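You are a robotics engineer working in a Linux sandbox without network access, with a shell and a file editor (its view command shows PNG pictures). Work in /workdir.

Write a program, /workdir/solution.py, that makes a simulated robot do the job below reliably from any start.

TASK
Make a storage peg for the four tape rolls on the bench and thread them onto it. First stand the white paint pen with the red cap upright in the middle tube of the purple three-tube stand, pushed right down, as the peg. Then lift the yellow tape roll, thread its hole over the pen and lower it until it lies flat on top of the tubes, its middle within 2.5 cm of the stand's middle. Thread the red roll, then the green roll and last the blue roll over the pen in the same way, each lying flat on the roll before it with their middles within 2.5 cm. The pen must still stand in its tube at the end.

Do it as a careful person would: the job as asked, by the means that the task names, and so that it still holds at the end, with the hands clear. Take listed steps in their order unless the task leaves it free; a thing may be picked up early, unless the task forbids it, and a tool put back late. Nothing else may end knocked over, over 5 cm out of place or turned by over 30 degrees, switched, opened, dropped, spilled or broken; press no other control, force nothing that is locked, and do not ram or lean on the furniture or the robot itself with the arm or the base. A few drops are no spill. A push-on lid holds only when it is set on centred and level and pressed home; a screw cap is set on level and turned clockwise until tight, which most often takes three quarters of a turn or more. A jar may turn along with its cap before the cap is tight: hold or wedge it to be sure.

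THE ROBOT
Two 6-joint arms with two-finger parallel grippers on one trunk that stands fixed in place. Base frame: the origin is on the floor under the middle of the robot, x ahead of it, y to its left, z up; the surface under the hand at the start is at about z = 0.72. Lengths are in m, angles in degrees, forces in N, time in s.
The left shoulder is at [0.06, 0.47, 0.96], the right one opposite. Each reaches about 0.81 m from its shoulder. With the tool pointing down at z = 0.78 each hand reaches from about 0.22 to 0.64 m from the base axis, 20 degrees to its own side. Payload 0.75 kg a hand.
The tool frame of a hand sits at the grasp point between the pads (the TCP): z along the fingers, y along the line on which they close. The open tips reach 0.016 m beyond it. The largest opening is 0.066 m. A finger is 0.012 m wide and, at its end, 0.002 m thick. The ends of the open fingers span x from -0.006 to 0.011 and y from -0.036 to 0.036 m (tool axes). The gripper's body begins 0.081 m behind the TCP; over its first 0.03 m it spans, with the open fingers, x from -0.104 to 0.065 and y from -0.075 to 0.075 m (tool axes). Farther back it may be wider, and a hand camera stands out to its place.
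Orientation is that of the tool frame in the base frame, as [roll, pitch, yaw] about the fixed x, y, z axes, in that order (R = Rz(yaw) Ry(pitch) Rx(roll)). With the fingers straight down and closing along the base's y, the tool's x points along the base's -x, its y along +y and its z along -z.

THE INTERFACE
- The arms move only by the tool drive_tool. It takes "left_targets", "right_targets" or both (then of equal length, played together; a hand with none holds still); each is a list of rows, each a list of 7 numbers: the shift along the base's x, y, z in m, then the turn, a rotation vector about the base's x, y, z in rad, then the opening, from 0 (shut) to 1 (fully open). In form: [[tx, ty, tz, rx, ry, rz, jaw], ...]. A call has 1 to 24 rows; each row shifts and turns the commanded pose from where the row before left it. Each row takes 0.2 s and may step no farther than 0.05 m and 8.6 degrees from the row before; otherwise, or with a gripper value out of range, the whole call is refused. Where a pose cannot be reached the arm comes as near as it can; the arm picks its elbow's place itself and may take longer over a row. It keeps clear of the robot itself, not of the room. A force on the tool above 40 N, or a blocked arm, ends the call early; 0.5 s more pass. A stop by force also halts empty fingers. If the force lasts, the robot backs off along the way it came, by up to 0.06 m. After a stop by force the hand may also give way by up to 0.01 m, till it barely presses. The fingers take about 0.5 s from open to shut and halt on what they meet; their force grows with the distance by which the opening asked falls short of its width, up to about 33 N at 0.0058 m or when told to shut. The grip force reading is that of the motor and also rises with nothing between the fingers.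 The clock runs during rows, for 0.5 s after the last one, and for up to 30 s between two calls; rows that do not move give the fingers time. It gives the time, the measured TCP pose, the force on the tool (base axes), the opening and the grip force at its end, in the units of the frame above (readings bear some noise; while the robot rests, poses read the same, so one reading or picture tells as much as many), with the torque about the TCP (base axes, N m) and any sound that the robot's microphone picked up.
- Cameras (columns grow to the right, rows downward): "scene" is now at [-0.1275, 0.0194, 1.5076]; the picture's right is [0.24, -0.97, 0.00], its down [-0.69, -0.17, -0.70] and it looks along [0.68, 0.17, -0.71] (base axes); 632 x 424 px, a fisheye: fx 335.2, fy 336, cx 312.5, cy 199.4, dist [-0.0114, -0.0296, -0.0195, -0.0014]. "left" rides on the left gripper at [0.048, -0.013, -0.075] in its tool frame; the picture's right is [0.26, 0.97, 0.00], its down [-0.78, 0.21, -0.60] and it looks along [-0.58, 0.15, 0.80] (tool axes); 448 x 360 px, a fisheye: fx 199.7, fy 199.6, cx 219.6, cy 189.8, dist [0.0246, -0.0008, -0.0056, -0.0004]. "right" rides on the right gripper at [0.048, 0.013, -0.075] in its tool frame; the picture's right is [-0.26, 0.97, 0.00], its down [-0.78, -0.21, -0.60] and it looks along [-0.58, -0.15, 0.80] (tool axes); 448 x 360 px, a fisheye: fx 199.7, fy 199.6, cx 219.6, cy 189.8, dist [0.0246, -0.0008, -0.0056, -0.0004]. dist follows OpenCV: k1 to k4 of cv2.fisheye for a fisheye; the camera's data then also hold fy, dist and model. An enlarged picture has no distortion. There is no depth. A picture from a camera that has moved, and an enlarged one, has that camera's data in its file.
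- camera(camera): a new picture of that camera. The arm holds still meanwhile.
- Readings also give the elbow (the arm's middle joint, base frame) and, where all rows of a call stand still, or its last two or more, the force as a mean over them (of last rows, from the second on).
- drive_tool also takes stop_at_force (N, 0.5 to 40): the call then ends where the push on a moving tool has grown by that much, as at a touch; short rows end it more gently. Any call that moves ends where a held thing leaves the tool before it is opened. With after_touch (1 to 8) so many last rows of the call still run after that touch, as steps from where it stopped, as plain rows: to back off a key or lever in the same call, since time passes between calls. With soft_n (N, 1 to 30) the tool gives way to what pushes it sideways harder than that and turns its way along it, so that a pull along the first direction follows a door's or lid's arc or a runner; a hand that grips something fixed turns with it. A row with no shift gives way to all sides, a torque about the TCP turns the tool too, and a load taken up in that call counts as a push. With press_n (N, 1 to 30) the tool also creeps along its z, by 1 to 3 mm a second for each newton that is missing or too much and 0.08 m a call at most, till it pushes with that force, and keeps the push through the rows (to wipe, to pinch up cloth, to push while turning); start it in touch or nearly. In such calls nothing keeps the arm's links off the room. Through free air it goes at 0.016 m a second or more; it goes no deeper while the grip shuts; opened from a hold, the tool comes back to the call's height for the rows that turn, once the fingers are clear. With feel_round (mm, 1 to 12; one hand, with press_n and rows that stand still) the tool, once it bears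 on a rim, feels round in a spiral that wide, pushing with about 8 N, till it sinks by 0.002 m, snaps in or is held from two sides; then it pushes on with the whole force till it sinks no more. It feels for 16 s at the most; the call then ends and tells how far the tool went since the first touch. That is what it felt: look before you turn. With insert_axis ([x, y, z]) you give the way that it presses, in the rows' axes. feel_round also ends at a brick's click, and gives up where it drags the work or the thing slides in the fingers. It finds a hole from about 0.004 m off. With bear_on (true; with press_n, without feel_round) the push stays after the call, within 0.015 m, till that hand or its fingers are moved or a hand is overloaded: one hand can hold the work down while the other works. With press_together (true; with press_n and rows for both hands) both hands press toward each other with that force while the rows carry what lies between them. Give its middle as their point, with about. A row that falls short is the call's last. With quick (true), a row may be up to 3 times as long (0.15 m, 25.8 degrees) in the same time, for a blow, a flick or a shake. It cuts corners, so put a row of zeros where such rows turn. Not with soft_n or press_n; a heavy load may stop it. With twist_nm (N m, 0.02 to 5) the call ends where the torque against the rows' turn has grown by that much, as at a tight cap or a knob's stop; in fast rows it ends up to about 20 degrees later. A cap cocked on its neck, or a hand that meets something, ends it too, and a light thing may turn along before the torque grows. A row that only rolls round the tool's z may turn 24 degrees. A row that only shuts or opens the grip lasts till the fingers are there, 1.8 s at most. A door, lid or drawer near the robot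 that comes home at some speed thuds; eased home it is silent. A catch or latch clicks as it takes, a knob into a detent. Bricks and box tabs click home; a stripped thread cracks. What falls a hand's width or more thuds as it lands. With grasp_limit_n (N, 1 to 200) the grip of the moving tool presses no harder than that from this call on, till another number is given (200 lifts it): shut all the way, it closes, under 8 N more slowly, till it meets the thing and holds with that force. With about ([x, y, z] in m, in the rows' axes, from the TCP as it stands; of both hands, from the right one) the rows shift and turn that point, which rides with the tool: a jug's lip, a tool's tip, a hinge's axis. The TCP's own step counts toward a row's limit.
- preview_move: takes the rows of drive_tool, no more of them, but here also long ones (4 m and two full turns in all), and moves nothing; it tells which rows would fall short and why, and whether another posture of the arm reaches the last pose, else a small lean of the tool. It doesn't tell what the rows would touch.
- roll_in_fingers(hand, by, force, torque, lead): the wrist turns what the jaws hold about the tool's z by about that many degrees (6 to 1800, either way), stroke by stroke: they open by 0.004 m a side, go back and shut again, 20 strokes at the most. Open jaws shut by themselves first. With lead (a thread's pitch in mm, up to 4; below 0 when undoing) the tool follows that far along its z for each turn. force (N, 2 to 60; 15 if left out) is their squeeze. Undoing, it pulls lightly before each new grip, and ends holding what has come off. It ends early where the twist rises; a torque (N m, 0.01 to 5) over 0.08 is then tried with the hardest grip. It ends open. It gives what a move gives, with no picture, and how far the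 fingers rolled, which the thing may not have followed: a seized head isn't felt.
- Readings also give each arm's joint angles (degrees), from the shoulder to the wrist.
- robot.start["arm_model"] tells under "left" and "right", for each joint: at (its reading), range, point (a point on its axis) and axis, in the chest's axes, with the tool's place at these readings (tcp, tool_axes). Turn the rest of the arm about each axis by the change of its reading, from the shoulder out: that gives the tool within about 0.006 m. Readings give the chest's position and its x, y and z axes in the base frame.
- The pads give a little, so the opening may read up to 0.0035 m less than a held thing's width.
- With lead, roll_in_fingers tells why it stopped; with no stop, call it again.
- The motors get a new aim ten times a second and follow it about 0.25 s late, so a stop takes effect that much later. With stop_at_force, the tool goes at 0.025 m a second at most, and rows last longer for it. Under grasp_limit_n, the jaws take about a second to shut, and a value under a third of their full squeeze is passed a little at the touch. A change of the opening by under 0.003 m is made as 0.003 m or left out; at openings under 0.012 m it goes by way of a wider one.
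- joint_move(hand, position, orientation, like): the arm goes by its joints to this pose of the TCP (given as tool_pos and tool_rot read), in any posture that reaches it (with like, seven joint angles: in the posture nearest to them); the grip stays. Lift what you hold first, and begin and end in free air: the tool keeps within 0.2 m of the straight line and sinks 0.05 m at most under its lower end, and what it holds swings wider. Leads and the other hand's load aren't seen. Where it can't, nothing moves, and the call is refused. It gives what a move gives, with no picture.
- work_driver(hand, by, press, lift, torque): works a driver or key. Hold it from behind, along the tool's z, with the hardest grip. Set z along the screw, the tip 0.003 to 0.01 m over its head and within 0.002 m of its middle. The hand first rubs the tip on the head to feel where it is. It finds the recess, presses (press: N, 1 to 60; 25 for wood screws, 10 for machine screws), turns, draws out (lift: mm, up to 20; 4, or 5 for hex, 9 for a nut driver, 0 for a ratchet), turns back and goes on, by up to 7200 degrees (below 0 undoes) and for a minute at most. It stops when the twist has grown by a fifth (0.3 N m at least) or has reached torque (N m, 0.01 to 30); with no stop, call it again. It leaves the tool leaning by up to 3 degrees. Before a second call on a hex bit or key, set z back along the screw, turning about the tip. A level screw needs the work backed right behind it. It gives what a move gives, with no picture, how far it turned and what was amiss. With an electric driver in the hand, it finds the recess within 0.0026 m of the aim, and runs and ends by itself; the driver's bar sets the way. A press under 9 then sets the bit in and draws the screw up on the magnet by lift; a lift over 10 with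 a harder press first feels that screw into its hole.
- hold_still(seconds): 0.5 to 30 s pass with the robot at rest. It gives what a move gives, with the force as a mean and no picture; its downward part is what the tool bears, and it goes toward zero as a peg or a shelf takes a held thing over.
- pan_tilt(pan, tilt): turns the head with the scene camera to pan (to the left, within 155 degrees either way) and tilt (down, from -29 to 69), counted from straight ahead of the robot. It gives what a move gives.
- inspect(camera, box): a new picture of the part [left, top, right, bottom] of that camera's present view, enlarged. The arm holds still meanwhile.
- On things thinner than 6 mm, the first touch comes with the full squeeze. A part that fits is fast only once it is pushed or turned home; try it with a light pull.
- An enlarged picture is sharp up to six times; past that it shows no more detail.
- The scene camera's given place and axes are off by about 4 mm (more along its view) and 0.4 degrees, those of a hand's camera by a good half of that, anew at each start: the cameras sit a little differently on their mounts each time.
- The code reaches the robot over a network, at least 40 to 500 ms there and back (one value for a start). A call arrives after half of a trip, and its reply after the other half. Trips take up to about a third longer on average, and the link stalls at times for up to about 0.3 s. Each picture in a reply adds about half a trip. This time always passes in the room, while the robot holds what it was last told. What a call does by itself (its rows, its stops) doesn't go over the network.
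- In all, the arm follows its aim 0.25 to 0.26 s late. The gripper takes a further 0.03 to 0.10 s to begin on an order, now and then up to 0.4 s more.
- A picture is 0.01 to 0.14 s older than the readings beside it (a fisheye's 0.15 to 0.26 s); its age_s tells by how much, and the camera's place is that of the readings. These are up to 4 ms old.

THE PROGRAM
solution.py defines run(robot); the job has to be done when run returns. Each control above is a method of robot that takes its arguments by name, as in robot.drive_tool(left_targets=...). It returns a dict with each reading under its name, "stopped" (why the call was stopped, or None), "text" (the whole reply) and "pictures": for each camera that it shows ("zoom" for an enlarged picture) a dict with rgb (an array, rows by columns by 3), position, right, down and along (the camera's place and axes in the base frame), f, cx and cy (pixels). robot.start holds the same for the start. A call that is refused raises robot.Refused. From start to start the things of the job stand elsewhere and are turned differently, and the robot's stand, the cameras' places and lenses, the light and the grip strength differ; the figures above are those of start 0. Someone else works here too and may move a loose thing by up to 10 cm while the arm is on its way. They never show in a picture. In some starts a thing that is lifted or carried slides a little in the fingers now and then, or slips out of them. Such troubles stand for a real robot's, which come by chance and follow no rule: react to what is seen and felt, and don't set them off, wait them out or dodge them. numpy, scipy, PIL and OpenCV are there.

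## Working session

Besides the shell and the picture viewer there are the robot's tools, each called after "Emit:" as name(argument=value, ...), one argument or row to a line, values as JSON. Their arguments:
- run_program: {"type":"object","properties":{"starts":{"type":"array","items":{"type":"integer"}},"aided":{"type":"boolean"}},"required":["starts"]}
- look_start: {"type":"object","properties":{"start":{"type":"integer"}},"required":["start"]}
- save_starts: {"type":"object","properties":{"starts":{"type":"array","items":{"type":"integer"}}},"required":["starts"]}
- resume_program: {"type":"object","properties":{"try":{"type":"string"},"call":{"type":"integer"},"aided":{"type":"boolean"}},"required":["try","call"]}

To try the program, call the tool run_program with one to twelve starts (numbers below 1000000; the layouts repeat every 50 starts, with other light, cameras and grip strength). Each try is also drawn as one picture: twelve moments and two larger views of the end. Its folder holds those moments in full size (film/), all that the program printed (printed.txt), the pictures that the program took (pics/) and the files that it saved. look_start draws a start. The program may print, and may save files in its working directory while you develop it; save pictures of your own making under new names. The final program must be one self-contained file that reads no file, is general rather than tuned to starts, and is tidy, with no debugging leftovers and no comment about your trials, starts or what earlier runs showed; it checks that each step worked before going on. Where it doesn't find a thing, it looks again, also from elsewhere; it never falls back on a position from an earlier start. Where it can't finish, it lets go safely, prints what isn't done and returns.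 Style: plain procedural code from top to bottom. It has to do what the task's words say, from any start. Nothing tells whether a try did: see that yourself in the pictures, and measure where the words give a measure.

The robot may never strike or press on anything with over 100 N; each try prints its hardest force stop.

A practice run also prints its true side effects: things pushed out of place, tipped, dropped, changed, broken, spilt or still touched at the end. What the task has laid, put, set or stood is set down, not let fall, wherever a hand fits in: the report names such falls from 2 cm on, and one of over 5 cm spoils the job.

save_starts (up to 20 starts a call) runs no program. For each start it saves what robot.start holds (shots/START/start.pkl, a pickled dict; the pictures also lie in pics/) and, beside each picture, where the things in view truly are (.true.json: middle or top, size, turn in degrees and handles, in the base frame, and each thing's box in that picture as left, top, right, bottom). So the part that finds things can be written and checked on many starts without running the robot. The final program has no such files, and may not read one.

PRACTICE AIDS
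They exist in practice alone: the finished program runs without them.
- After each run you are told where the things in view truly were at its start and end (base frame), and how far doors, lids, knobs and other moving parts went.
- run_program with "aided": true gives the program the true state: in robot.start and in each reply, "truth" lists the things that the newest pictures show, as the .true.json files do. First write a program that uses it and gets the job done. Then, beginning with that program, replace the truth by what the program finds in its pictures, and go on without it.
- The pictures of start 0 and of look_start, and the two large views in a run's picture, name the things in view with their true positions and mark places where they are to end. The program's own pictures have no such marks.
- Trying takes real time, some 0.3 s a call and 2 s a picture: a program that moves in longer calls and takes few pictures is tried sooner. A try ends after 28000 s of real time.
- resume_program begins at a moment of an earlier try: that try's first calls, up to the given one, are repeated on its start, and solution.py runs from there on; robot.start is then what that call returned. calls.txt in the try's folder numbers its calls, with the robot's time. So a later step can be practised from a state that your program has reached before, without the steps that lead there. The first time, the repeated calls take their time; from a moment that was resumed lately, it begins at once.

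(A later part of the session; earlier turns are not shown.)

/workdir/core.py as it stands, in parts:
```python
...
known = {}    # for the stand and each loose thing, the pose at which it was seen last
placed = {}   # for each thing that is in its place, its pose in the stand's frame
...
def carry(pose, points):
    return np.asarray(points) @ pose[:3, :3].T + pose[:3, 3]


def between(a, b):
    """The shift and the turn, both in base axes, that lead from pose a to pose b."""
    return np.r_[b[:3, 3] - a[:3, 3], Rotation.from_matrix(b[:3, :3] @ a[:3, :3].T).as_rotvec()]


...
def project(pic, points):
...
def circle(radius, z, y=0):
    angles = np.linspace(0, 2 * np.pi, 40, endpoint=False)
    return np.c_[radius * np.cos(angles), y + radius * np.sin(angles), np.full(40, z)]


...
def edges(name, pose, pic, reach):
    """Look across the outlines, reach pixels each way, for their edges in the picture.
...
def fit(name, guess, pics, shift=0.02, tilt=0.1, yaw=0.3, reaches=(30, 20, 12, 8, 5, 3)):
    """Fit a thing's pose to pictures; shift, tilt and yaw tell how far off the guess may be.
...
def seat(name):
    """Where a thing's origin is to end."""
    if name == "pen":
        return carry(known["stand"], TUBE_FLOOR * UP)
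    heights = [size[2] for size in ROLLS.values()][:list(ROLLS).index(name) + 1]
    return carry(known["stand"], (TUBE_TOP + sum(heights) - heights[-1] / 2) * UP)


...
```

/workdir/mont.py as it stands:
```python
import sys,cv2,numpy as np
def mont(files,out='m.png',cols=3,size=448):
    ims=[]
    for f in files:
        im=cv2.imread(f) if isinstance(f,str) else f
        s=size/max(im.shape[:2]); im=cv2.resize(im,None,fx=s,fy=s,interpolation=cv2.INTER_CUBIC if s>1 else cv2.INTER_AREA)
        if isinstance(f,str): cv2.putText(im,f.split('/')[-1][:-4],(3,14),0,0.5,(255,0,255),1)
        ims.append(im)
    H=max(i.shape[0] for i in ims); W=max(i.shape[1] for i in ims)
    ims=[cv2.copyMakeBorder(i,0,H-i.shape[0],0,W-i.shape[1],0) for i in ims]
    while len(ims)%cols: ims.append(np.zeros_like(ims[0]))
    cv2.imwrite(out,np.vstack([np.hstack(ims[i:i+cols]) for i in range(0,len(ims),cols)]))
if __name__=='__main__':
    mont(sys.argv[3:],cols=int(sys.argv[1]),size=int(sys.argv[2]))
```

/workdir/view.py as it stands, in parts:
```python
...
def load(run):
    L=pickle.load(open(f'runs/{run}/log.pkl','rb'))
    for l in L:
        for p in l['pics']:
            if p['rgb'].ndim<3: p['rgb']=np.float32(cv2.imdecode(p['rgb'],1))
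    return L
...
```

```bash
cd /workdir && cat dbg.py && cat pl.sh && ./pl.sh 042_start137 20 105 200 | head -150
```

```text
# ======== practice-only logging ========
import pickle as _pk, time as _time
np.set_printoptions(precision=1, suppress=True, linewidth=200)
_LOG=[]; _T={'truth':None,'n':0,'fits':[],'ev':[]}
def _truth(name):
    T=_T['truth'] or []
    if name in('pen','cap'):
        c=[t for t in T if t['name']=='paint pen cap' and abs(t['centre'][1])<0.5]; b=[t for t in T if t['name']=='paint pen' and abs(t['centre'][1])<0.5]
        return [(t['centre'],t['tilt']) for t in b+c]
    if name=='stand': return [t['top'] for t in T if 'well' in t['name']]
    return [(t['centre'],t['tilt']) for t in T if t['name']==('masking tape' if name=='blue' else 'tape roll')]
class _R:
    def __init__(s,r): s._r=r; s.start=r.start; s.Refused=r.Refused
    def __getattr__(s,k):
        f=getattr(s._r,k)
        def g(**kw):
            _T['n']+=1
            try: r=f(**kw)
            except s.Refused as e:
                print('REFUSED',k,e); _T['ev'].append(f'REFUSED#{_T["n"]}'); raise
            if r.get('truth'): _T['truth']=r['truth']
            if k=='drive_tool':
                h='left' if 'left_targets' in kw else 'right'
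                print(f"   #{_T['n']} t{r['time_s']} {h[0]} n{len(kw[h+'_targets'])} p{r[h+'_tool_pos']} q{[round(x) for x in r[h+'_joint angles']]} F{r[h+'_contact_force']} w{r[h+'_gripper_width']}"+(' press' if 'press_n' in kw else '')+(f" STOP {r['stopped']}" if r['stopped'] else ''))
                extra=[l for l in r['text'].split('\n') if not l.startswith(('left_','right_','time_s','chest','head')) and 'joints allow' not in l and 'stops so far' not in l]
                if extra: print('   TEXT',extra); _T['ev'].append(f'TEXT#{_T["n"]}')
                if r['stopped']: _T['ev'].append(f'STOP#{_T["n"]}')
            return r
        return g
_picture=picture
def picture(data):
    p=_picture(data); p['id']=_T['n']; return p
_SL={}
def _slim(p):
    if p['id'] not in _SL: _SL[p['id']]=cv2.imencode('.png',np.uint8(p['rgb']))[1]
    return {k:(_SL[p['id']] if k=='rgb' else np.copy(v) if k=='pose' else v) for k,v in p.items() if k not in COLOURS}
def _ps(T): return f"{np.round(T[:3,3]*1000,1)} ax{np.round(T[:3,2]*57.3,1)}"
_fit=fit
def fit(name,guess,pics,**kw):
    r=_fit(name,guess,pics,**kw); _T['fits'].append(r); return r
_locate=locate
def locate(name,guess,pics,least,**kw):
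    _T['fits']=[]
    r=_locate(name,guess,pics,least,**kw)
    pics=[p for p in pics if p is not None]
    if not _T['fits']:
        print(' locate',name,'no pictures'); return r
    pose,sup=max(_T['fits'],key=lambda f:f[1])
    _LOG.append(dict(name=name,guess=guess,pose=pose,sup=sup,least=least,pics=[_slim(p) for p in pics],kw=kw,truth=_T['truth'],stand=known.get('stand'),placed=dict(placed)))
    ids=[p['id'] for p in pics]; bad='' if r is not None else ' REJECTED'
    if r is None: _T['ev'].append(f'rej-{name}#{ids[0]}')
    if name!='stand' and (kw.get('tilt')==0.2 or name=='cap'):
        st=_truth('stand'); tr=_truth(name); n='pen' if name=='cap' else name
        s=f"MEASURE {ids} {name} sup {sup:.2f}{bad} off {(pose[:3,3]-seat(n))*1000} ax {pose[:2,2]*57.3} dguess {(pose[:3,3]-guess[:3,3])*1000}"
        if st and tr:
            base=np.array(st[0])+[0,0,seat(n)[2]-seat('pen')[2]]
            if n=='pen':
                z=0.0615 if name=='pen' else 0.115; t=tr[0 if name=='pen' else -1]
                s+=f" TRUE {(np.array(t[0])-base)*1000} tilt {t[1]} ERR {(carry(pose,[0,0,z])-seat(n)-np.array(t[0])+base)*1000}"
            else:
                t=min(tr,key=lambda t:norm(np.array(t[0])-base-(pose[:3,3]-seat(name)))); s+=f" tilt {t[1]} ERR {(pose[:3,3]-seat(n)-np.array(t[0])+base)*1000}"
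        print(s)
    else: print(f" {ids} locate {name} sup {sup:.2f}{bad} {_ps(pose)} d{between(guess,pose)*[1000,1000,1000,57.3,57.3,57.3]}")
    return r
def _wrap(n):
    f=globals()[n]
    def g(*a,**k):
        args=[x for x in a if isinstance(x,(str,int,float,np.integer))]
        print(f">{n} {args} call {_T['n']}")
        r=f(*a,**k)
        print(f"<{n} {r if not isinstance(r,(tuple,np.ndarray)) else [x if np.ndim(x)==0 else _ps(x) for x in r]}")
        if r is False or (n=='check' and not all(r)) or n in('shift_over','lay_down'): _T['ev'].append(f"{n}({args[0] if args else ''})#{_T['n']}")
        return r
    globals()[n]=g
for _n in ('pick_up','lower','put_in_place','find','lay_down','shift_over','plan_shift','check','bring'):
    if _n in globals(): _wrap(_n)
_pick_up=pick_up
def pick_up(robot,name,hand,grip,heading):
    print('GRIP',name,hand,'z',grip[:3,2].round(2).tolist(),'x',grip[:3,0].round(2).tolist(),'heading',heading,'cost',round(best_pick(name,known[name],hand,grip)[0],1))
    return _pick_up(robot,name,hand,grip,heading)
_run=run
def run(robot):
    t0=_time.time()
    try: _run(_R(robot))
    finally:
        _pk.dump(_LOG,open('log.pkl','wb'))
        print('\n'.join(['.'*300]*5))
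        print('EVENTS',list(placed),_T['ev'],'real',round(_time.time()-t0),'cpu',round(_time.process_time()))
#!/bin/bash
# pl.sh run from to : log lines between two call numbers, without the stand fits
awk -v a=$2 -v b=$3 '{ if (match($0,/^   #[0-9]+/)) n=substr($0,5,RLENGTH-4)+0; if (n>=a && n<=b) print }' runs/$1/printed.txt | grep -v 'locate stand\|^>find\|^<find' | cut -c1-${4:-190}
   #20 t24.7 l n2 p[0.3506, 0.0275, 0.7412] q[70, 49, 0, 88, -61, 45, 114] F[4.5, -10.7, -1.0] w0.0143
<pick_up True
>bring ['pen', 'left'] call 20
   #21 t30.3 l n24 p[0.3838, 0.0143, 0.8716] q[51, 35, 0, 77, 12, 51, 101] F[-10.4, 13.0, 1.9] w0.0143
   #22 t32.8 l n9 p[0.4945, 0.0059, 0.8672] q[38, 43, 0, 74, 55, 37, 102] F[-14.3, 10.2, 4.2] w0.0143
>lower ['pen', 'left'] call 22
   #23 t35.6 r n10 p[0.4659, -0.1171, 0.9481] q[32, 19, 0, 98, 49, 36, -72] F[-12.9, -8.4, 1.8] w0.0661
MEASURE [24, 25] pen sup 0.70 off [ 3.3 11.7 72.4] ax [ 1.6 -0.9] dguess [ 4.  14.3  3.1] TRUE [  6.  11. 134.] tilt 2 ERR [-0.9 -0.2 -0.2]
   #26 t37.8 l n3 p[0.4887, -0.0041, 0.8569] q[39, 44, 0, 75, 60, 33, 97] F[2.4, -0.5, 4.8] w0.0143
   #27 t38.8 l n1 p[0.4902, -0.0052, 0.8568] q[39, 45, 0, 74, 59, 33, 97] F[-15.3, 12.3, 3.2] w0.0143
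MEASURE [28, 29] pen sup 0.61 off [ 0.7  0.7 60.8] ax [-0.1 -0.5] dguess [-0.6  0.3  0.1] TRUE [  1.   0. 123.] tilt 0 ERR [-0.4  0.2 -0.7]
   #30 t41.0 l n3 p[0.4882, -0.0061, 0.8485] q[40, 45, 0, 75, 62, 33, 95] F[3.7, -1.2, 5.4] w0.0143
MEASURE [31, 32] pen sup 0.58 off [-2.  -0.8 52.7] ax [0.5 0.3] dguess [ 0.7  0.3 -0.6] TRUE [ -1.   0. 115.] tilt 1 ERR [-0.5 -0.5 -0.8]
   #33 t43.1 l n2 p[0.4885, -0.0048, 0.8397] q[40, 46, 0, 75, 62, 32, 94] F[-1.7, 3.3, 5.8] w0.0143
MEASURE [34, 35] pen sup 0.48 off [-2.1 -1.9 44. ] ax [0.5 1.4] dguess [-0.8 -3.   0.2] TRUE [ -1.   1. 106.] tilt 0 ERR [-0.6 -1.4 -0.5]
   #36 t45.4 l n3 p[0.4918, -0.0051, 0.8513] q[40, 45, 0, 73, 56, 33, 100] F[1.5, -0.6, -9.3] w0.0143
   #37 t46.3 l n1 p[0.4905, -0.0048, 0.8581] q[40, 44, 0, 74, 55, 33, 101] F[16.3, -13.8, -8.2] w0.0143
MEASURE [38, 39] pen sup 0.58 off [ 0.4  3.  62.4] ax [-0.1 -2. ] dguess [ 0.9  3.1 -0.8] TRUE [  1.   2. 125.] tilt 2 ERR [-0.7 -1.2 -1.1]
   #40 t48.5 l n3 p[0.489, -0.006, 0.8558] q[40, 44, 0, 76, 62, 32, 94] F[2.3, -2.9, 4.7] w0.0143
MEASURE [41, 42] pen sup 0.58 off [ 0.4 -0.9 60.2] ax [-0.9  0.4] dguess [-0.7  0.2  1.4] TRUE [  0.   0. 122.] tilt 1 ERR [-0.6 -0.4 -0.3]
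   #43 t50.7 l n3 p[0.4897, -0.0067, 0.8465] q[40, 46, 0, 74, 61, 33, 95] F[-16.3, 12.1, 4.6] w0.0143
MEASURE [44, 45] pen sup 0.43 off [-0.7 -3.6 50.8] ax [0.6 1.7] dguess [-0.5 -2.7 -0.2] TRUE [  1.   0. 113.] tilt 0 ERR [-1.1 -1.8 -0.8]
   #46 t52.8 l n2 p[0.4906, -0.0048, 0.8411] q[40, 46, 0, 74, 60, 32, 96] F[-8.8, 9.3, 5.0] w0.0143
MEASURE [47, 48] pen sup 0.41 off [-0.6 -4.2 45.3] ax [0.4 2.7] dguess [-1.  -3.9 -0.6] TRUE [  1.   1. 107.] tilt 1 ERR [-1.1 -2.3 -0.3]
   #49 t54.8 l n1 p[0.4892, -0.0028, 0.8355] q[40, 46, 0, 74, 53, 32, 101] F[-11.5, 9.7, 2.8] w0.0143
MEASURE [50, 51] pen sup 0.46 off [ 0.1  5.6 39.6] ax [-1.  -3.1] dguess [1.2 4.1 0.6] TRUE [  0.   4. 102.] tilt 4 ERR [-1.  -1.7 -1. ]
   #52 t57.2 l n4 p[0.4894, -0.0052, 0.8525] q[40, 45, 0, 74, 56, 34, 100] F[-1.2, -0.9, -8.4] w0.0143
   #53 t58.2 l n1 p[0.4905, -0.0057, 0.8579] q[39, 45, 0, 74, 57, 34, 99] F[17.2, -14.5, -7.9] w0.0143
MEASURE [54, 55] pen sup 0.62 off [ 0.   1.1 62.8] ax [-0.1 -1. ] dguess [1.3 2.6 0.1] TRUE [  1.   1. 125.] tilt 1 ERR [-1.  -0.9 -0.7]
   #56 t60.4 l n3 p[0.4903, -0.0058, 0.8546] q[39, 45, 0, 75, 61, 33, 96] F[0.3, 0.2, 4.7] w0.0143
MEASURE [57, 58] pen sup 0.57 off [ 0.8 -0.2 58.7] ax [-0.2  0.1] dguess [-1.1 -0.1  0.3] TRUE [  1.   1. 121.] tilt 1 ERR [-0.4 -1.1 -0.8]
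   #59 t62.5 l n2 p[0.4904, -0.0058, 0.8475] q[39, 46, 0, 75, 62, 32, 94] F[3.0, -1.6, 5.2] w0.0143
MEASURE [60, 61] pen sup 0.51 off [ 3.4 -0.4 51.6] ax [-1.4  0.2] dguess [ 3.8  0.  -0.9] TRUE [  1.   1. 114.] tilt 1 ERR [ 0.9 -1.1 -0.9]
   #62 t64.5 l n2 p[0.4883, -0.0055, 0.8414] q[39, 46, 0, 75, 62, 33, 95] F[-13.4, 9.1, 3.7] w0.0143
MEASURE [63, 64] pen sup 0.45 off [-3.9 -4.  45.9] ax [1.7 2.6] dguess [-4.4 -4.2  1.2] TRUE [ -1.   1. 108.] tilt 1 ERR [-1.1 -2.2 -0.7]
   #65 t66.4 l n1 p[0.4899, -0.0042, 0.837] q[40, 46, 0, 74, 57, 32, 98] F[-11.8, 11.4, 5.0] w0.0143
MEASURE [66, 67] pen sup 0.42 off [-1.7 -3.9 41.3] ax [0.7 2.4] dguess [-1.1 -4.2 -0.5] TRUE [  1.   2. 103.] tilt 2 ERR [-2.  -3.4 -0.3]
   #68 t68.6 l n3 p[0.4919, -0.0043, 0.8504] q[40, 46, 0, 71, 47, 34, 108] F[0.4, -0.5, -9.3] w0.0143
   #69 t69.8 l n2 p[0.4892, -0.0035, 0.8573] q[40, 44, 0, 73, 48, 34, 107] F[17.4, -13.7, -7.3] w0.0143
MEASURE [70, 71] pen sup 0.59 off [-0.4  7.3 62. ] ax [-1.  -4.8] dguess [0.8 7.5 1. ] TRUE [ -1.   3. 124.] tilt 4 ERR [-0.5 -0.9 -0.8]
   #72 t71.7 l n1 p[0.489, -0.0049, 0.859] q[40, 44, 0, 75, 60, 33, 97] F[2.9, -2.2, 2.0] w0.0143
   #73 t72.6 l n1 p[0.4923, -0.0052, 0.8637] q[39, 44, 0, 74, 60, 34, 97] F[-14.7, 10.2, 3.7] w0.0143
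   #74 t73.6 l n1 p[0.4912, -0.0055, 0.8596] q[39, 45, 0, 74, 59, 34, 98] F[-15.1, 11.8, 3.7] w0.0143
MEASURE [75, 76] pen sup 0.62 off [ 0.9 -0.1 63.8] ax [0.4 0.1] dguess [ 2.1  0.9 -1. ] TRUE [  2.   0. 126.] tilt 1 ERR [-0.7 -0.  -0.8]
   #77 t75.8 l n3 p[0.4895, -0.0053, 0.8484] q[39, 45, 0, 75, 62, 33, 95] F[2.9, -0.7, 5.1] w0.0143
MEASURE [78, 79] pen sup 0.57 off [-0.1  0.1 52.7] ax [0.1 0. ] dguess [-0.8 -0.2  1.1] TRUE [  0.   1. 115.] tilt 1 ERR [-0.  -0.8 -0.8]
   #80 t77.9 l n2 p[0.489, -0.0052, 0.8411] q[39, 46, 0, 75, 63, 32, 94] F[3.3, -1.2, 5.2] w0.0143
MEASURE [81, 82] pen sup 0.45 off [-0.5 -3.  45. ] ax [0.2 2.2] dguess [ 0.8 -3.2 -0.9] TRUE [  0.   1. 107.] tilt 0 ERR [-0.3 -1.7 -0.5]
   #83 t79.8 l n1 p[0.4896, -0.0043, 0.8383] q[40, 46, 0, 74, 58, 32, 98] F[-14.2, 12.4, 4.8] w0.0143
MEASURE [84, 85] pen sup 0.37 off [ 0.7 -3.1 42.3] ax [-0.8  2. ] dguess [-0.  -3.9  0.2] TRUE [  0.   2. 104.] tilt 2 ERR [-0.1 -3.  -0.2]
   #86 t82.0 l n3 p[0.4901, -0.0038, 0.8495] q[40, 46, 0, 72, 50, 35, 107] F[0.2, -1.5, -9.2] w0.0143
   #87 t83.2 l n2 p[0.4901, -0.0038, 0.8586] q[40, 44, 0, 72, 48, 35, 108] F[16.6, -13.5, -8.1] w0.0143
MEASURE [88, 89] pen sup 0.60 off [-1.9  6.4 63.4] ax [ 0.5 -4.4] dguess [-1.2  6.5  0. ] TRUE [  0.   2. 125.] tilt 4 ERR [-1.4 -0.3 -0.3]
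   #90 t85.0 l n1 p[0.4896, -0.0052, 0.8575] q[39, 44, 0, 75, 59, 33, 97] F[6.0, -3.8, 1.8] w0.0143
   #91 t86.0 l n1 p[0.4906, -0.0057, 0.8587] q[39, 44, 0, 74, 59, 33, 98] F[-11.7, 9.1, 0.7] w0.0143
<lower False
>lay_down ['left', 0.92] call 91
   #92 t91.6 l n24 p[0.3566, 0.028, 0.9252] q[67, 29, 0, 81, -36, 61, 84] F[2.4, -7.7, 2.6] w0.0143
   #93 t92.5 l n1 p[0.3547, 0.0266, 0.926] q[69, 29, 0, 82, -41, 61, 84] F[2.5, -7.7, 3.5] w0.0143
   #94 t95.6 l n12 p[0.3508, 0.0305, 0.7679] q[70, 45, 0, 91, -60, 45, 113] F[-2.8, 9.1, 5.4] w0.0143
   #95 t96.5 l n1 p[0.3492, 0.029, 0.7576] q[70, 46, 0, 89, -59, 45, 113] F[-4.3, 13.7, 5.5] w0.0143
   #96 t98.3 l n5 p[0.3493, 0.0306, 0.7429] q[70, 48, 0, 89, -60, 45, 114] F[-5.1, 12.1, 8.5] w0.0143 press
   #97 t100.0 l n5 p[0.3504, 0.0284, 0.7414] q[70, 49, 0, 88, -61, 45, 115] F[-5.4, 13.9, 13.2] w0.0143 press
   #98 t101.7 l n5 p[0.3505, 0.0281, 0.7414] q[70, 49, 0, 88, -61, 45, 115] F[-4.3, 14.8, 10.3] w0.0143 press
   #99 t102.7 l n1 p[0.3499, 0.0283, 0.7413] q[70, 49, 0, 88, -61, 45, 114] F[7.3, -14.2, -6.3] w0.0143
   #100 t104.0 l n2 p[0.348, 0.0283, 0.741] q[70, 49, 0, 88, -60, 45, 114] F[5.2, -14.5, -5.1] w0.0339
   #101 t106.3 l n8 p[0.3383, 0.0313, 0.7891] q[71, 42, 0, 91, -55, 49, 109] F[6.6, -14.4, -10.8] w0.0343
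<lay_down None
<bring False
   #102 t111.5 l n22 p[0.3319, 0.4715, 0.9926] q[-4, -20, 0, 124, 5, 68, -20] F[12.5, -0.3, 0.9] w0.0343
>check ['pen', 'right'] call 102
   #105 t115.1 r n10 p[0.3288, -0.4806, 0.9867] q[-5, -21, 0, 126, 4, 66, -22] F[12.6, -1.0, 1.3] w0.0661
MEASURE [103, 104] pen sup 0.13 REJECTED off [36.8 -0.1 24.9] ax [-1.3 -1.3] dguess [36.8 -0.1 24.9] TRUE [-140.   44.    0.] tilt 90 ERR [175.4 -45.5  86.4]
<check [False, False]
 [109] locate pen sup 0.92 [417.5  42.5 729.8] ax[-57.3  -0.3   0.1] d[-3.2 -2.   1.7  0.1  0.1  0.3]
GRIP pen left z [-0.77, 0.0, -0.64] x [-0.64, 0.0, 0.77] heading 0 cost 5.8
>pick_up ['pen', 'left', 0] call 109
```

```bash
cd /workdir && cat view.py && python3 view.py 042_start137:41,47,63,81
```

```text
import sys,pickle,glob
from core import *
from mont import mont
def load(run):
    L=pickle.load(open(f'runs/{run}/log.pkl','rb'))
    for l in L:
        for p in l['pics']:
            if p['rgb'].ndim<3: p['rgb']=np.float32(cv2.imdecode(p['rgb'],1))
    return L
def draw(pic,items,label=''):
    im=np.uint8(pic['rgb'][...,::-1]).copy()
    for name,pose,col in items:
        for c,h,o in outlines(name,pose,pic):
            cv2.polylines(im,[np.int32(np.clip(project(pic,carry(pose,o)),-3000,3000)*16)],True,col,1,cv2.LINE_AA,4)
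    cv2.putText(im,label,(3,14),0,0.5,(255,0,255),2)
    return im
if __name__=='__main__':
    ims=[]
    for a in sys.argv[1:]:
        run,ids=a.split(':'); ids=ids.split(',')
        for l in load(run):
            if any(str(p['id']) in ids or f"{p['id']}{l['name']}" in ids for p in l['pics']):
                placed.clear(); placed.update(l.get('placed',{}))
                for p in l['pics']: ims.append(draw(p,[(l['name'],l['guess'],(0,255,255)),(l['name'],l['pose'],(0,255,0))],f"{run[4:]} {p['id']} {l['name']} {l['sup']:.2f}"))
    mont(ims,'m.png',min(4,len(ims)),400)
```

View /workdir/m.png

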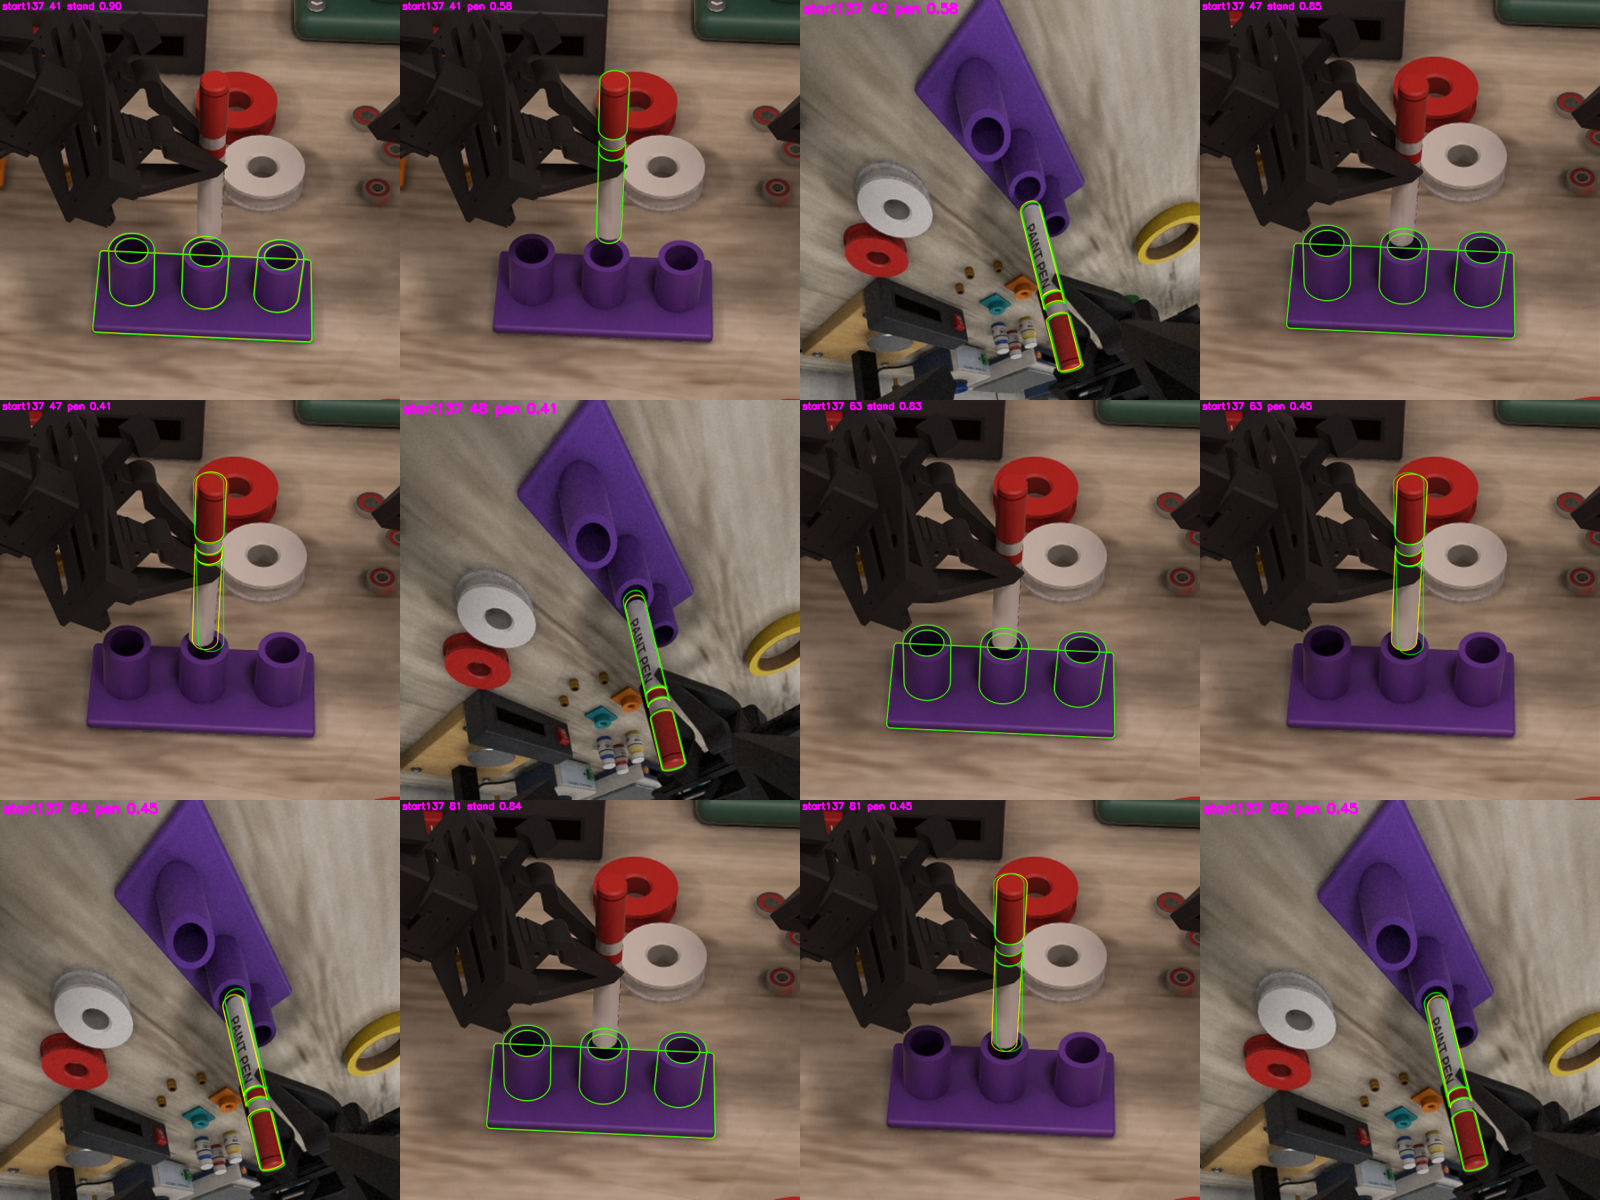

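```bash
cd /workdir && cat t22.py; ls runs | sed 's/_.*//' | uniq -c | tail -20; nproc
```

```text
import re,glob,numpy as np,sys
for d in sorted(sum([glob.glob(f'runs/{r}_start*') for r in sys.argv[1:]],[])):
    L=open(d+'/printed.txt').read().split('\n'); inl=False
    for l in L:
        if l.startswith(">lower ['pen'"): inl=True; out=[]; F=0
        elif l.startswith('<lower') and inl: inl=False; print(d[5:].replace('start',''),l[7],f'F{F:.0f}',' '.join(out))
        elif inl and l.startswith('MEASURE'):
            v=np.array(re.search(r'off \[(.*?)\]',l).group(1).split(),float); out.append(f'{v[2]-40:.0f}({v[0]:.1f},{v[1]:.1f})')
        elif inl and l.startswith('   #') and 'press' not in l:
            F=max(F,float(re.search(r'F\[(.*?)\]',l).group(1).split(',')[2]))
      3 023
      4 024
      8 025
      4 026
      8 027
      8 028
      1 029
      1 030
      1 031
      1 032
      1 033
      1 034
      8 035
     10 036
     10 037
     10 038
      1 039
     11 040
      6 041
     12 042
2
```

```bash
cd /workdir && python3 t22.py 037 038 040 042 | cut -c1-230
```

```text
037_51 T F7 26(-0.3,5.7) 14(-0.9,-1.0) 8(-0.7,-0.4) -13(-0.6,0.6) -41(1.5,-1.7)
037_52 T F5 33(3.5,4.3) 14(-1.6,-0.9) 7(-0.6,1.0) -13(-1.1,0.8) -41(-1.5,-0.2)
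037_53 T F6 45(20.4,10.9) 16(0.2,2.2) 9(-1.0,-0.6) 2(0.0,1.0) -10(3.2,0.6) -41(2.5,1.3)
037_54 T F12 43(-11.6,-5.1) 19(0.8,0.8) 19(1.7,0.7) 12(2.5,-0.5) 4(-1.3,0.4) -1(-3.8,-1.9) 22(0.8,1.5) 22(3.6,-0.6) 14(-0.3,1.3) 5(-0.7,1.1) -13(1.1,-0.9) -40(0.7,-2.9)
037_56 T F6 33(6.0,-6.4) 22(-3.5,-0.4) 14(2.0,2.8) 5(-2.1,-0.8) 3(0.9,-0.7) -12(1.2,-1.4) -41(-0.7,-2.2)
037_64 T F6 42(17.6,14.5) 20(-1.8,-0.5) 11(1.3,0.4) 6(-0.2,0.7) -14(1.9,1.7) -41(3.2,1.6)
037_81 T F7 24(3.8,-4.2) 15(0.4,0.3) 8(-0.5,-0.4) -12(1.5,-0.4) -41(1.2,1.7)
037_84 T F8 33(-3.1,6.7) 24(-0.3,-0.0) 11(-0.9,0.2) 6(1.0,-0.7) -12(1.2,0.2) -41(2.5,-1.7)
037_86 T F7 44(3.0,-5.6) 22(2.8,0.9) 13(-2.5,0.5) 6(-1.3,1.1) -13(1.7,0.2) -41(2.1,-0.5)
037_89 T F6 41(5.8,11.8) 21(-0.9,1.1) 11(-0.5,-0.2) 5(-0.2,-0.7) -12(-0.3,-0.3) -40(1.0,-0.3)
038_55 T F6 23(-9.5,-10.3) 19(-0.9,1.0) 14(-2.2,0.5) 7(0.4,0.5) -13(-0.4,-0.2) -41(-0.1,0.5)
038_57 T F7 22(-9.2,6.5) 22(-2.0,-0.9) 14(-0.7,-1.3) 8(0.2,-0.4) 1(0.4,1.4) -11(0.1,0.3) -40(1.2,-1.0)
038_58 T F6 19(-12.9,0.7) 22(-2.2,-0.2) 12(-1.2,1.2) 6(1.9,0.9) 2(-0.2,0.2) -13(-2.1,-0.1) -41(-1.0,-2.7)
038_62 T F5 17(-5.0,-0.7) 12(-0.9,-0.6) 4(-0.8,-0.2) -10(0.9,0.4) -41(2.4,-0.1)
038_64 T F7 42(18.3,14.5) 15(-0.9,1.2) 16(1.9,-1.3) 9(0.5,-1.2) 3(0.5,-1.0) -12(1.4,0.5) -41(2.5,1.2)
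038_65 T F6 26(-22.5,2.8) 21(-4.7,-1.5) 10(-1.3,0.9) 6(2.1,0.2) 4(1.0,0.2) -14(-3.1,0.8) -40(-2.2,-0.4)
038_67 T F6 38(4.7,1.3) 15(1.2,2.0) 9(0.2,-0.0) 3(1.8,-0.4) 22(-2.8,-0.1) 21(1.4,2.2) 11(0.4,-2.0) 3(-0.5,0.4) -12(0.4,-0.4) -41(1.2,1.0)
038_68 T F6 35(-4.1,3.9) 14(1.0,0.2) 10(0.1,-1.6) 0(1.3,0.4) -12(-0.5,-0.4) -41(0.1,-0.9)
038_69 T F7 37(2.7,-5.3) 21(-1.7,0.5) 13(1.8,-0.4) 6(-0.4,0.1) -12(0.5,-0.1) -41(1.4,-2.1)
038_74 T F6 36(-1.2,-6.3) 22(-0.6,-1.6) 12(-0.6,-0.8) 5(1.0,0.1) -12(-0.9,-1.1) -41(-2.3,-2.5)
040_100 T F6 36(-2.7,-6.9) 20(-1.2,1.1) 13(-0.6,1.4) 5(2.0,0.9) 3(-0.6,-1.4) -9(0.5,-1.8) -41(0.3,-1.3)
040_109 T F6 30(-4.7,8.0) 23(1.4,0.3) 12(2.9,-0.2) 5(-2.9,-1.3) 3(0.7,0.1) -12(-1.5,0.7) -41(-2.3,1.8)
040_110 T F6 18(-0.1,14.6) 21(-1.1,0.5) 17(1.0,-0.5) 10(1.9,1.1) 4(1.3,0.5) -12(0.7,2.5) -41(0.3,-1.6)
040_111 T F6 27(-12.8,-4.8) 21(-4.5,-0.7) 11(-1.6,1.2) 5(1.6,0.3) 3(0.8,0.0) -13(-2.3,-0.9) -41(-1.9,-2.1)
040_113 T F7 31(-1.8,-2.4) 13(1.0,-2.0) 8(-0.5,1.8) 2(-0.6,0.9) -12(0.7,-0.5) -41(3.0,1.1)
040_116 T F5 31(-0.9,11.1) 22(0.0,0.7) 14(-0.6,0.1) 5(-2.7,0.5) 3(-0.8,0.6) -10(2.7,0.8) -41(2.5,1.0)
040_120 T F6 37(1.1,-3.8) 16(0.7,0.1) 9(0.4,-0.2) 3(0.6,-0.0) -9(0.8,1.3) -41(1.1,2.5)
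040_121 T F6 31(-2.1,0.2) 13(0.0,2.7) 4(-1.1,0.1) -12(-0.4,-1.4) -40(0.5,-2.2)
040_122 T F5 30(-1.7,4.1) 13(0.7,1.1) 4(-0.5,1.3) -14(-2.1,1.2) -41(-1.4,-0.4)
040_123 T F5 32(-2.6,9.3) 21(-1.8,1.3) 11(-1.6,-1.9) 5(-0.6,0.5) -12(-1.8,-0.1) -41(-2.3,-0.1)
040_125 T F7 42(10.9,-0.2) 21(-0.9,-0.7) 12(-0.6,0.6) 8(2.1,1.7) 3(-0.8,-1.0) -15(-2.0,-0.5) -41(1.1,2.1)
042_106 T F5 30(1.1,-1.6) 10(-0.8,0.0) 4(-0.2,0.6) -10(2.6,2.0) -41(1.9,0.8)
042_126 T F5 28(0.5,1.3) 13(-1.0,0.1) 6(2.5,0.0) 2(-1.1,1.6) 22(0.9,0.4) 20(1.9,-1.4) 10(-4.0,-0.7) 5(0.5,0.5) -12(0.8,0.3) -41(-1.3,0.7)
042_127 T F7 45(-1.5,-1.1) 14(-1.0,1.8) 6(-0.5,0.9) -12(-1.0,-1.7) -41(0.8,-2.4)
042_128 T F6 29(-3.8,4.1) 14(0.2,-1.1) 7(0.5,-1.2) -12(-1.8,0.3) -41(-0.3,-1.1)
042_129 T F7 27(-8.2,3.9) 23(-0.6,-0.5) 12(-0.2,-0.4) 6(1.4,-0.3) -14(0.9,1.3) -41(1.0,-1.5)
042_130 T F7 33(-6.7,1.1) 22(-0.6,-0.2) 12(0.6,-0.2) 7(0.4,0.1) -13(0.4,1.4) -41(1.8,-0.3)
042_132 T F7 43(1.9,-7.4) 22(-0.8,0.2) 11(-0.4,0.3) 4(-0.7,-1.2) -13(-1.7,-0.7) -41(-0.6,-2.2)
042_133 T F7 41(-0.4,-9.9) 22(-0.2,0.6) 11(0.2,0.2) 4(-0.4,0.5) -12(-0.6,-0.2) -41(0.2,-2.0)
042_135 T F6 29(-8.9,-3.7) 22(-1.1,-1.2) 11(-0.6,1.0) 5(-0.1,0.4) -12(-0.4,-0.7) -41(-0.7,-2.5)
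042_137 F F6 32(3.3,11.7) 21(0.7,0.7) 13(-2.0,-0.8) 4(-2.1,-1.9) 22(0.4,3.0) 20(0.4,-0.9) 11(-0.7,-3.6) 5(-0.6,-4.2) -0(0.1,5.6) 23(0.0,1.1) 19(0.8,-0.2) 12(3.4,-0.4) 6(-3.9,-4.0) 1(-1.7,-3.9) 22(-0.4,7.3) 24(0.9,-0.1) 13(-0.1,0.1
042_137 T F7 31(2.7,12.3) 22(2.4,-0.0) 13(3.7,-1.9) 6(-3.4,-8.3) 22(-3.0,7.4) 25(2.7,0.7) 18(1.7,-1.1) 10(-1.1,0.3) 2(-2.6,-3.1) 22(1.0,2.8) 22(0.9,-1.5) 11(0.4,1.3) 5(-0.4,-2.6) 3(0.9,0.9) -13(-2.9,0.1) -41(-2.5,1.5)
042_138 T F6 42(1.6,-7.1) 22(-0.1,-0.6) 10(-2.3,-0.7) 3(1.1,1.2) -10(0.8,0.8) -41(0.9,1.7)
042_166 T F6 30(-1.7,-0.2) 11(-2.3,3.2) 3(1.5,1.8) 21(-0.1,0.1) 19(1.1,-1.4) 12(-2.5,-1.0) 3(0.7,1.4) -11(1.4,1.8) -40(-0.6,2.5)
```

```bash
cd /workdir && cat > t27.py <<'EOF'
from view import *
import core
L=[l for l in load('042_start137') if l['name']=='pen' and l['kw'].get('tilt')==0.2]
ims=[]
for l in L:
    if l['pics'][0]['id'] in (47,63):
        for reach in (8,3):
          for p in l['pics']:
            pts,n,seen,sought=edges('pen',l['guess'],p,reach)
            im=cv2.resize(np.uint8(p['rgb'][...,::-1]),None,fx=3,fy=3,interpolation=cv2.INTER_CUBIC)
            for s in seen: cv2.circle(im,tuple(np.int32(s*3+1)),2,(0,255,0),-1)
            c=project(p,carry(l['guess'],[0,0,0.06]))[0]*3
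            x,y=np.int32(c); im=np.pad(im,((600,600),(600,600),(0,0)))[y+600-480:y+600+480,x+600-200:x+600+200]
            ims.append(im)
        break
cv2.imwrite('m.png',np.hstack(ims))
p=l['pics'][0]
for z in (0.02,0.035):
    px=project(p,carry(l['guess'],[[0,0,z]]))[0].astype(int)
    print(p['rgb'][px[1],px[0]-26:px[0]+27:2].astype(int).T)
EOF
python3 t27.py
```

```text
[[132 127 128 134 137 140 143 144 149 152 152 150 151 153 154 152 153 152
  149 148 143 129 123 126 124 125 121]
 [109 107 111 115 118 121 124 123 128 131 132 130 131 133 133 131 133 134
  129 128 122 108 101 103 100 101  99]
 [ 92  97 102 107 111 114 116 116 119 123 122 121 122 124 126 124 124 125
  122 122 118  97  83  84  83  83  80]]
[[140 119  96 105 108 114 119 122 128 133 136 140 145 149 152 151 150 151
  151 151 147 147 134 136 130 132 131]
 [115  98  80  89  92  98 103 106 110 115 118 121 125 128 132 132 129 132
  131 131 129 128 111 112 108 109 107]
 [ 97  81  67  78  81  87  92  96 100 106 107 111 116 119 121 122 121 123
  123 123 120 119  98  92  89  90  87]]
```

View /workdir/m.png

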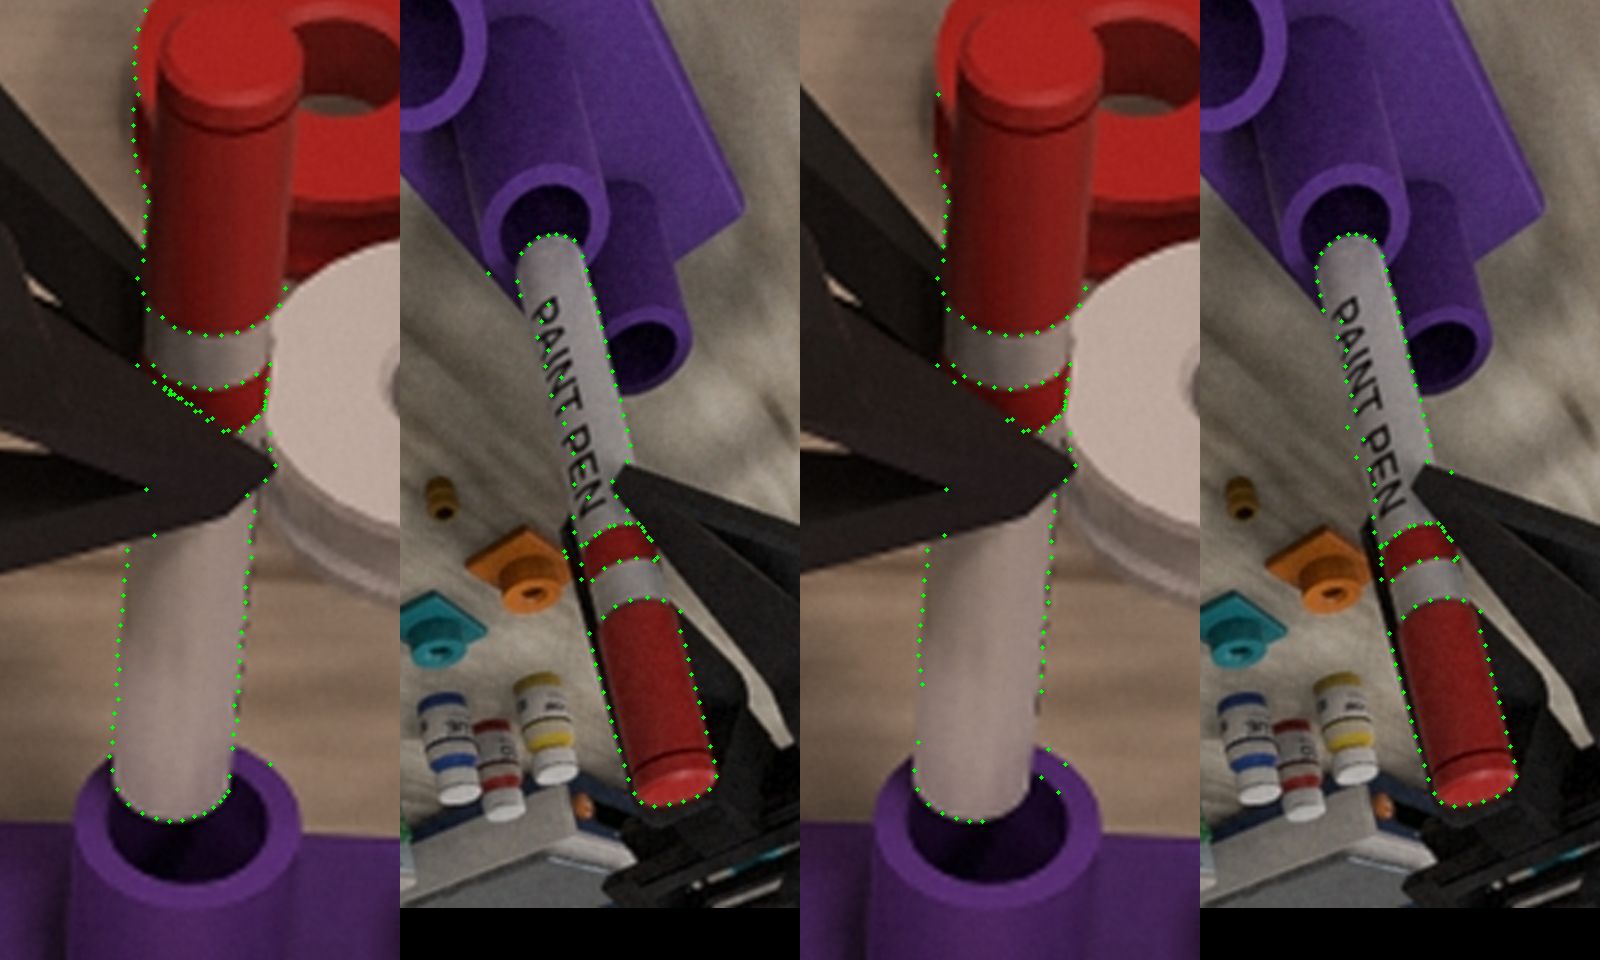

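```bash
cd /workdir && cat > t28.py <<'EOF'
from view import *
import core,sys
from multiprocessing import Pool
def truth_pen(l):
    T=l['truth']
    c=[t for t in T if t['name']=='paint pen cap' and abs(t['centre'][1])<0.5]; b=[t for t in T if t['name']=='paint pen' and abs(t['centre'][1])<0.5]
    st=[t['top'] for t in T if 'well' in t['name']]
    if not(c and b and st): return None
    b,c=np.array(b[0]['centre']),np.array(c[0]['centre'])
    return b-(c-b)*0.0615/0.0535-np.array(st[0]), c-np.array(st[0])
def job(run):
    out=[]
    for l in load(run):
        if l['name']=='stand' or not(l['kw'].get('tilt')==0.2 or l['name']=='cap'): continue
        placed.clear(); placed.update(l['placed']); known['stand']=l['stand']
        p,s=fit(l['name'],l['guess'],l['pics'],reaches=(8,5,3),**l['kw'])
        e0=e1=np.zeros(3)
        if l['name']=='pen':
            t=truth_pen(l)
            if t is not None:
                e0=(l['pose'][:3,3]-seat('pen')-t[0])*1000; e1=(p[:3,3]-seat('pen')-t[0])*1000
        out.append((run,l['pics'][0]['id'],l['name'],l['sup'],s,between(l['pose'],p)*[1000,1000,1000,57.3,57.3,57.3],e0,e1))
    return out
if __name__=='__main__':
    runs=sorted(d[5:] for r in sys.argv[1:] for d in glob.glob(f'runs/{r}_start*'))
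    R=sum(Pool(2).map(job,runs),[])
    pickle.dump(R,open('t28.pkl','wb'))
    np.set_printoptions(precision=1,suppress=True,linewidth=200)
    print(len(R),'fine wins',sum(r[4]>r[3] for r in R))
    for r in R:
        if r[4]>r[3] and norm(r[5][:3])>1.0: print(r[0],r[1],r[2],f'{r[3]:.2f}->{r[4]:.2f}',r[5][:5],r[6],r[7])
EOF
time OMP_NUM_THREADS=1 OPENBLAS_NUM_THREADS=1 python3 t28.py 037 038 040 042
```

```text
1309 fine wins 300
037_start54 36 pen 0.62->0.64 [-3.   0.1  0.6  0.   1.6] [ 2.5 -0.5  0.9] [-0.5 -0.4  1.4]
037_start54 42 pen 0.72->0.73 [ 2.  -0.1  0.2 -0.1 -1.4] [-1.6  0.2 -0.2] [0.4 0.1 0. ]
038_start67 27 pen 0.58->0.60 [ 0.4 -0.4  1.  -0.3 -0.8] [-0.7 -0.2 -1.1] [-0.2 -0.6 -0.2]
038_start67 43 pen 0.50->0.51 [ 4.   1.2 -0.7  1.  -2.1] [-0.4 -1.   1.1] [3.6 0.2 0.4]
040_start109 30 pen 0.70->0.71 [-2.4 -0.4  1.  -0.   0.7] [ 0.7  0.8 -1.1] [-1.7  0.4 -0.1]
040_start109 33 pen 0.75->0.77 [ 1.1  0.2  0.2  0.2 -0.6] [-0.8 -0.3  0.4] [ 0.4 -0.   0.5]
040_start110 41 pen 0.46->0.55 [-1.  -3.4 -0.7 -2.6  0.8] [ 0.7  3.5 -1.1] [-0.3  0.1 -1.8]
042_start126 74 pen 0.65->0.67 [-1.9  0.3  0.   0.2  1.1] [ 0.7  0.8 -1. ] [-1.1  1.1 -0.9]
042_start132 28 pen 0.66->0.66 [ 0.2  0.1  1.1  0.  -0.7] [-0.6  1.2 -1.2] [-0.5  1.3 -0.1]
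042_start137 34 pen 0.48->0.54 [ 0.8  3.2 -0.5  1.9 -0.2] [-1.1 -2.9 -1.1] [-0.3  0.3 -1.6]
042_start137 44 pen 0.43->0.56 [ 1.   2.9  0.1  1.9 -0.7] [-1.7 -3.6 -0.2] [-0.8 -0.7 -0.1]
042_start137 47 pen 0.41->0.58 [ 2.3  6.7  0.2  4.2 -1.5] [-1.6 -5.2  0.3] [0.8 1.6 0.5]
042_start137 60 pen 0.51->0.57 [-2.7  0.1  0.9  0.1  1. ] [ 2.4 -1.4 -1.5] [-0.3 -1.2 -0.6]
042_start137 63 pen 0.45->0.54 [ 3.9  4.3 -0.2  2.7 -2.3] [-1.7 -5.  -0.1] [ 2.1 -0.7 -0.2]
042_start137 66 pen 0.42->0.57 [ 2.8  8.2 -0.   4.9 -1.6] [-2.7 -8.2  0.3] [ 0.  -0.   0.3]
042_start137 81 pen 0.45->0.57 [ 0.1  3.3  0.9  2.2 -0.5] [-0.5 -4.   0.1] [-0.4 -0.8  1. ]
042_start137 84 pen 0.37->0.59 [-0.6  7.2 -0.2  4.3  0.4] [ 0.7 -7.4  0.4] [ 0.1 -0.2  0.2]
042_start137 135 pen 0.36->0.51 [ 0.8  7.8  0.2  4.6 -1. ] [ 0.8 -8.3  0.5] [ 1.6 -0.5  0.7]
042_start137 152 pen 0.44->0.54 [ 1.2  3.7  0.4  2.4 -1.1] [-1.6 -4.1  0.5] [-0.3 -0.4  0.9]
042_start137 165 pen 0.46->0.60 [ 1.2  3.1  0.3  2.2 -0.9] [-2.4 -3.6 -0.2] [-1.2 -0.4  0.2]
042_start166 59 pen 0.72->0.74 [ 1.  -0.2  0.1 -0.1 -0.6] [ 0.5 -0.5 -1.7] [ 1.5 -0.7 -1.6]
042_start166 72 pen 0.62->0.63 [-2.1  0.2  0.4  0.1  1.1] [0.9 0.8 1.5] [-1.2  1.   1.8]
real	0m42.176s
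user	1m2.862s
sys	0m11.078s
```

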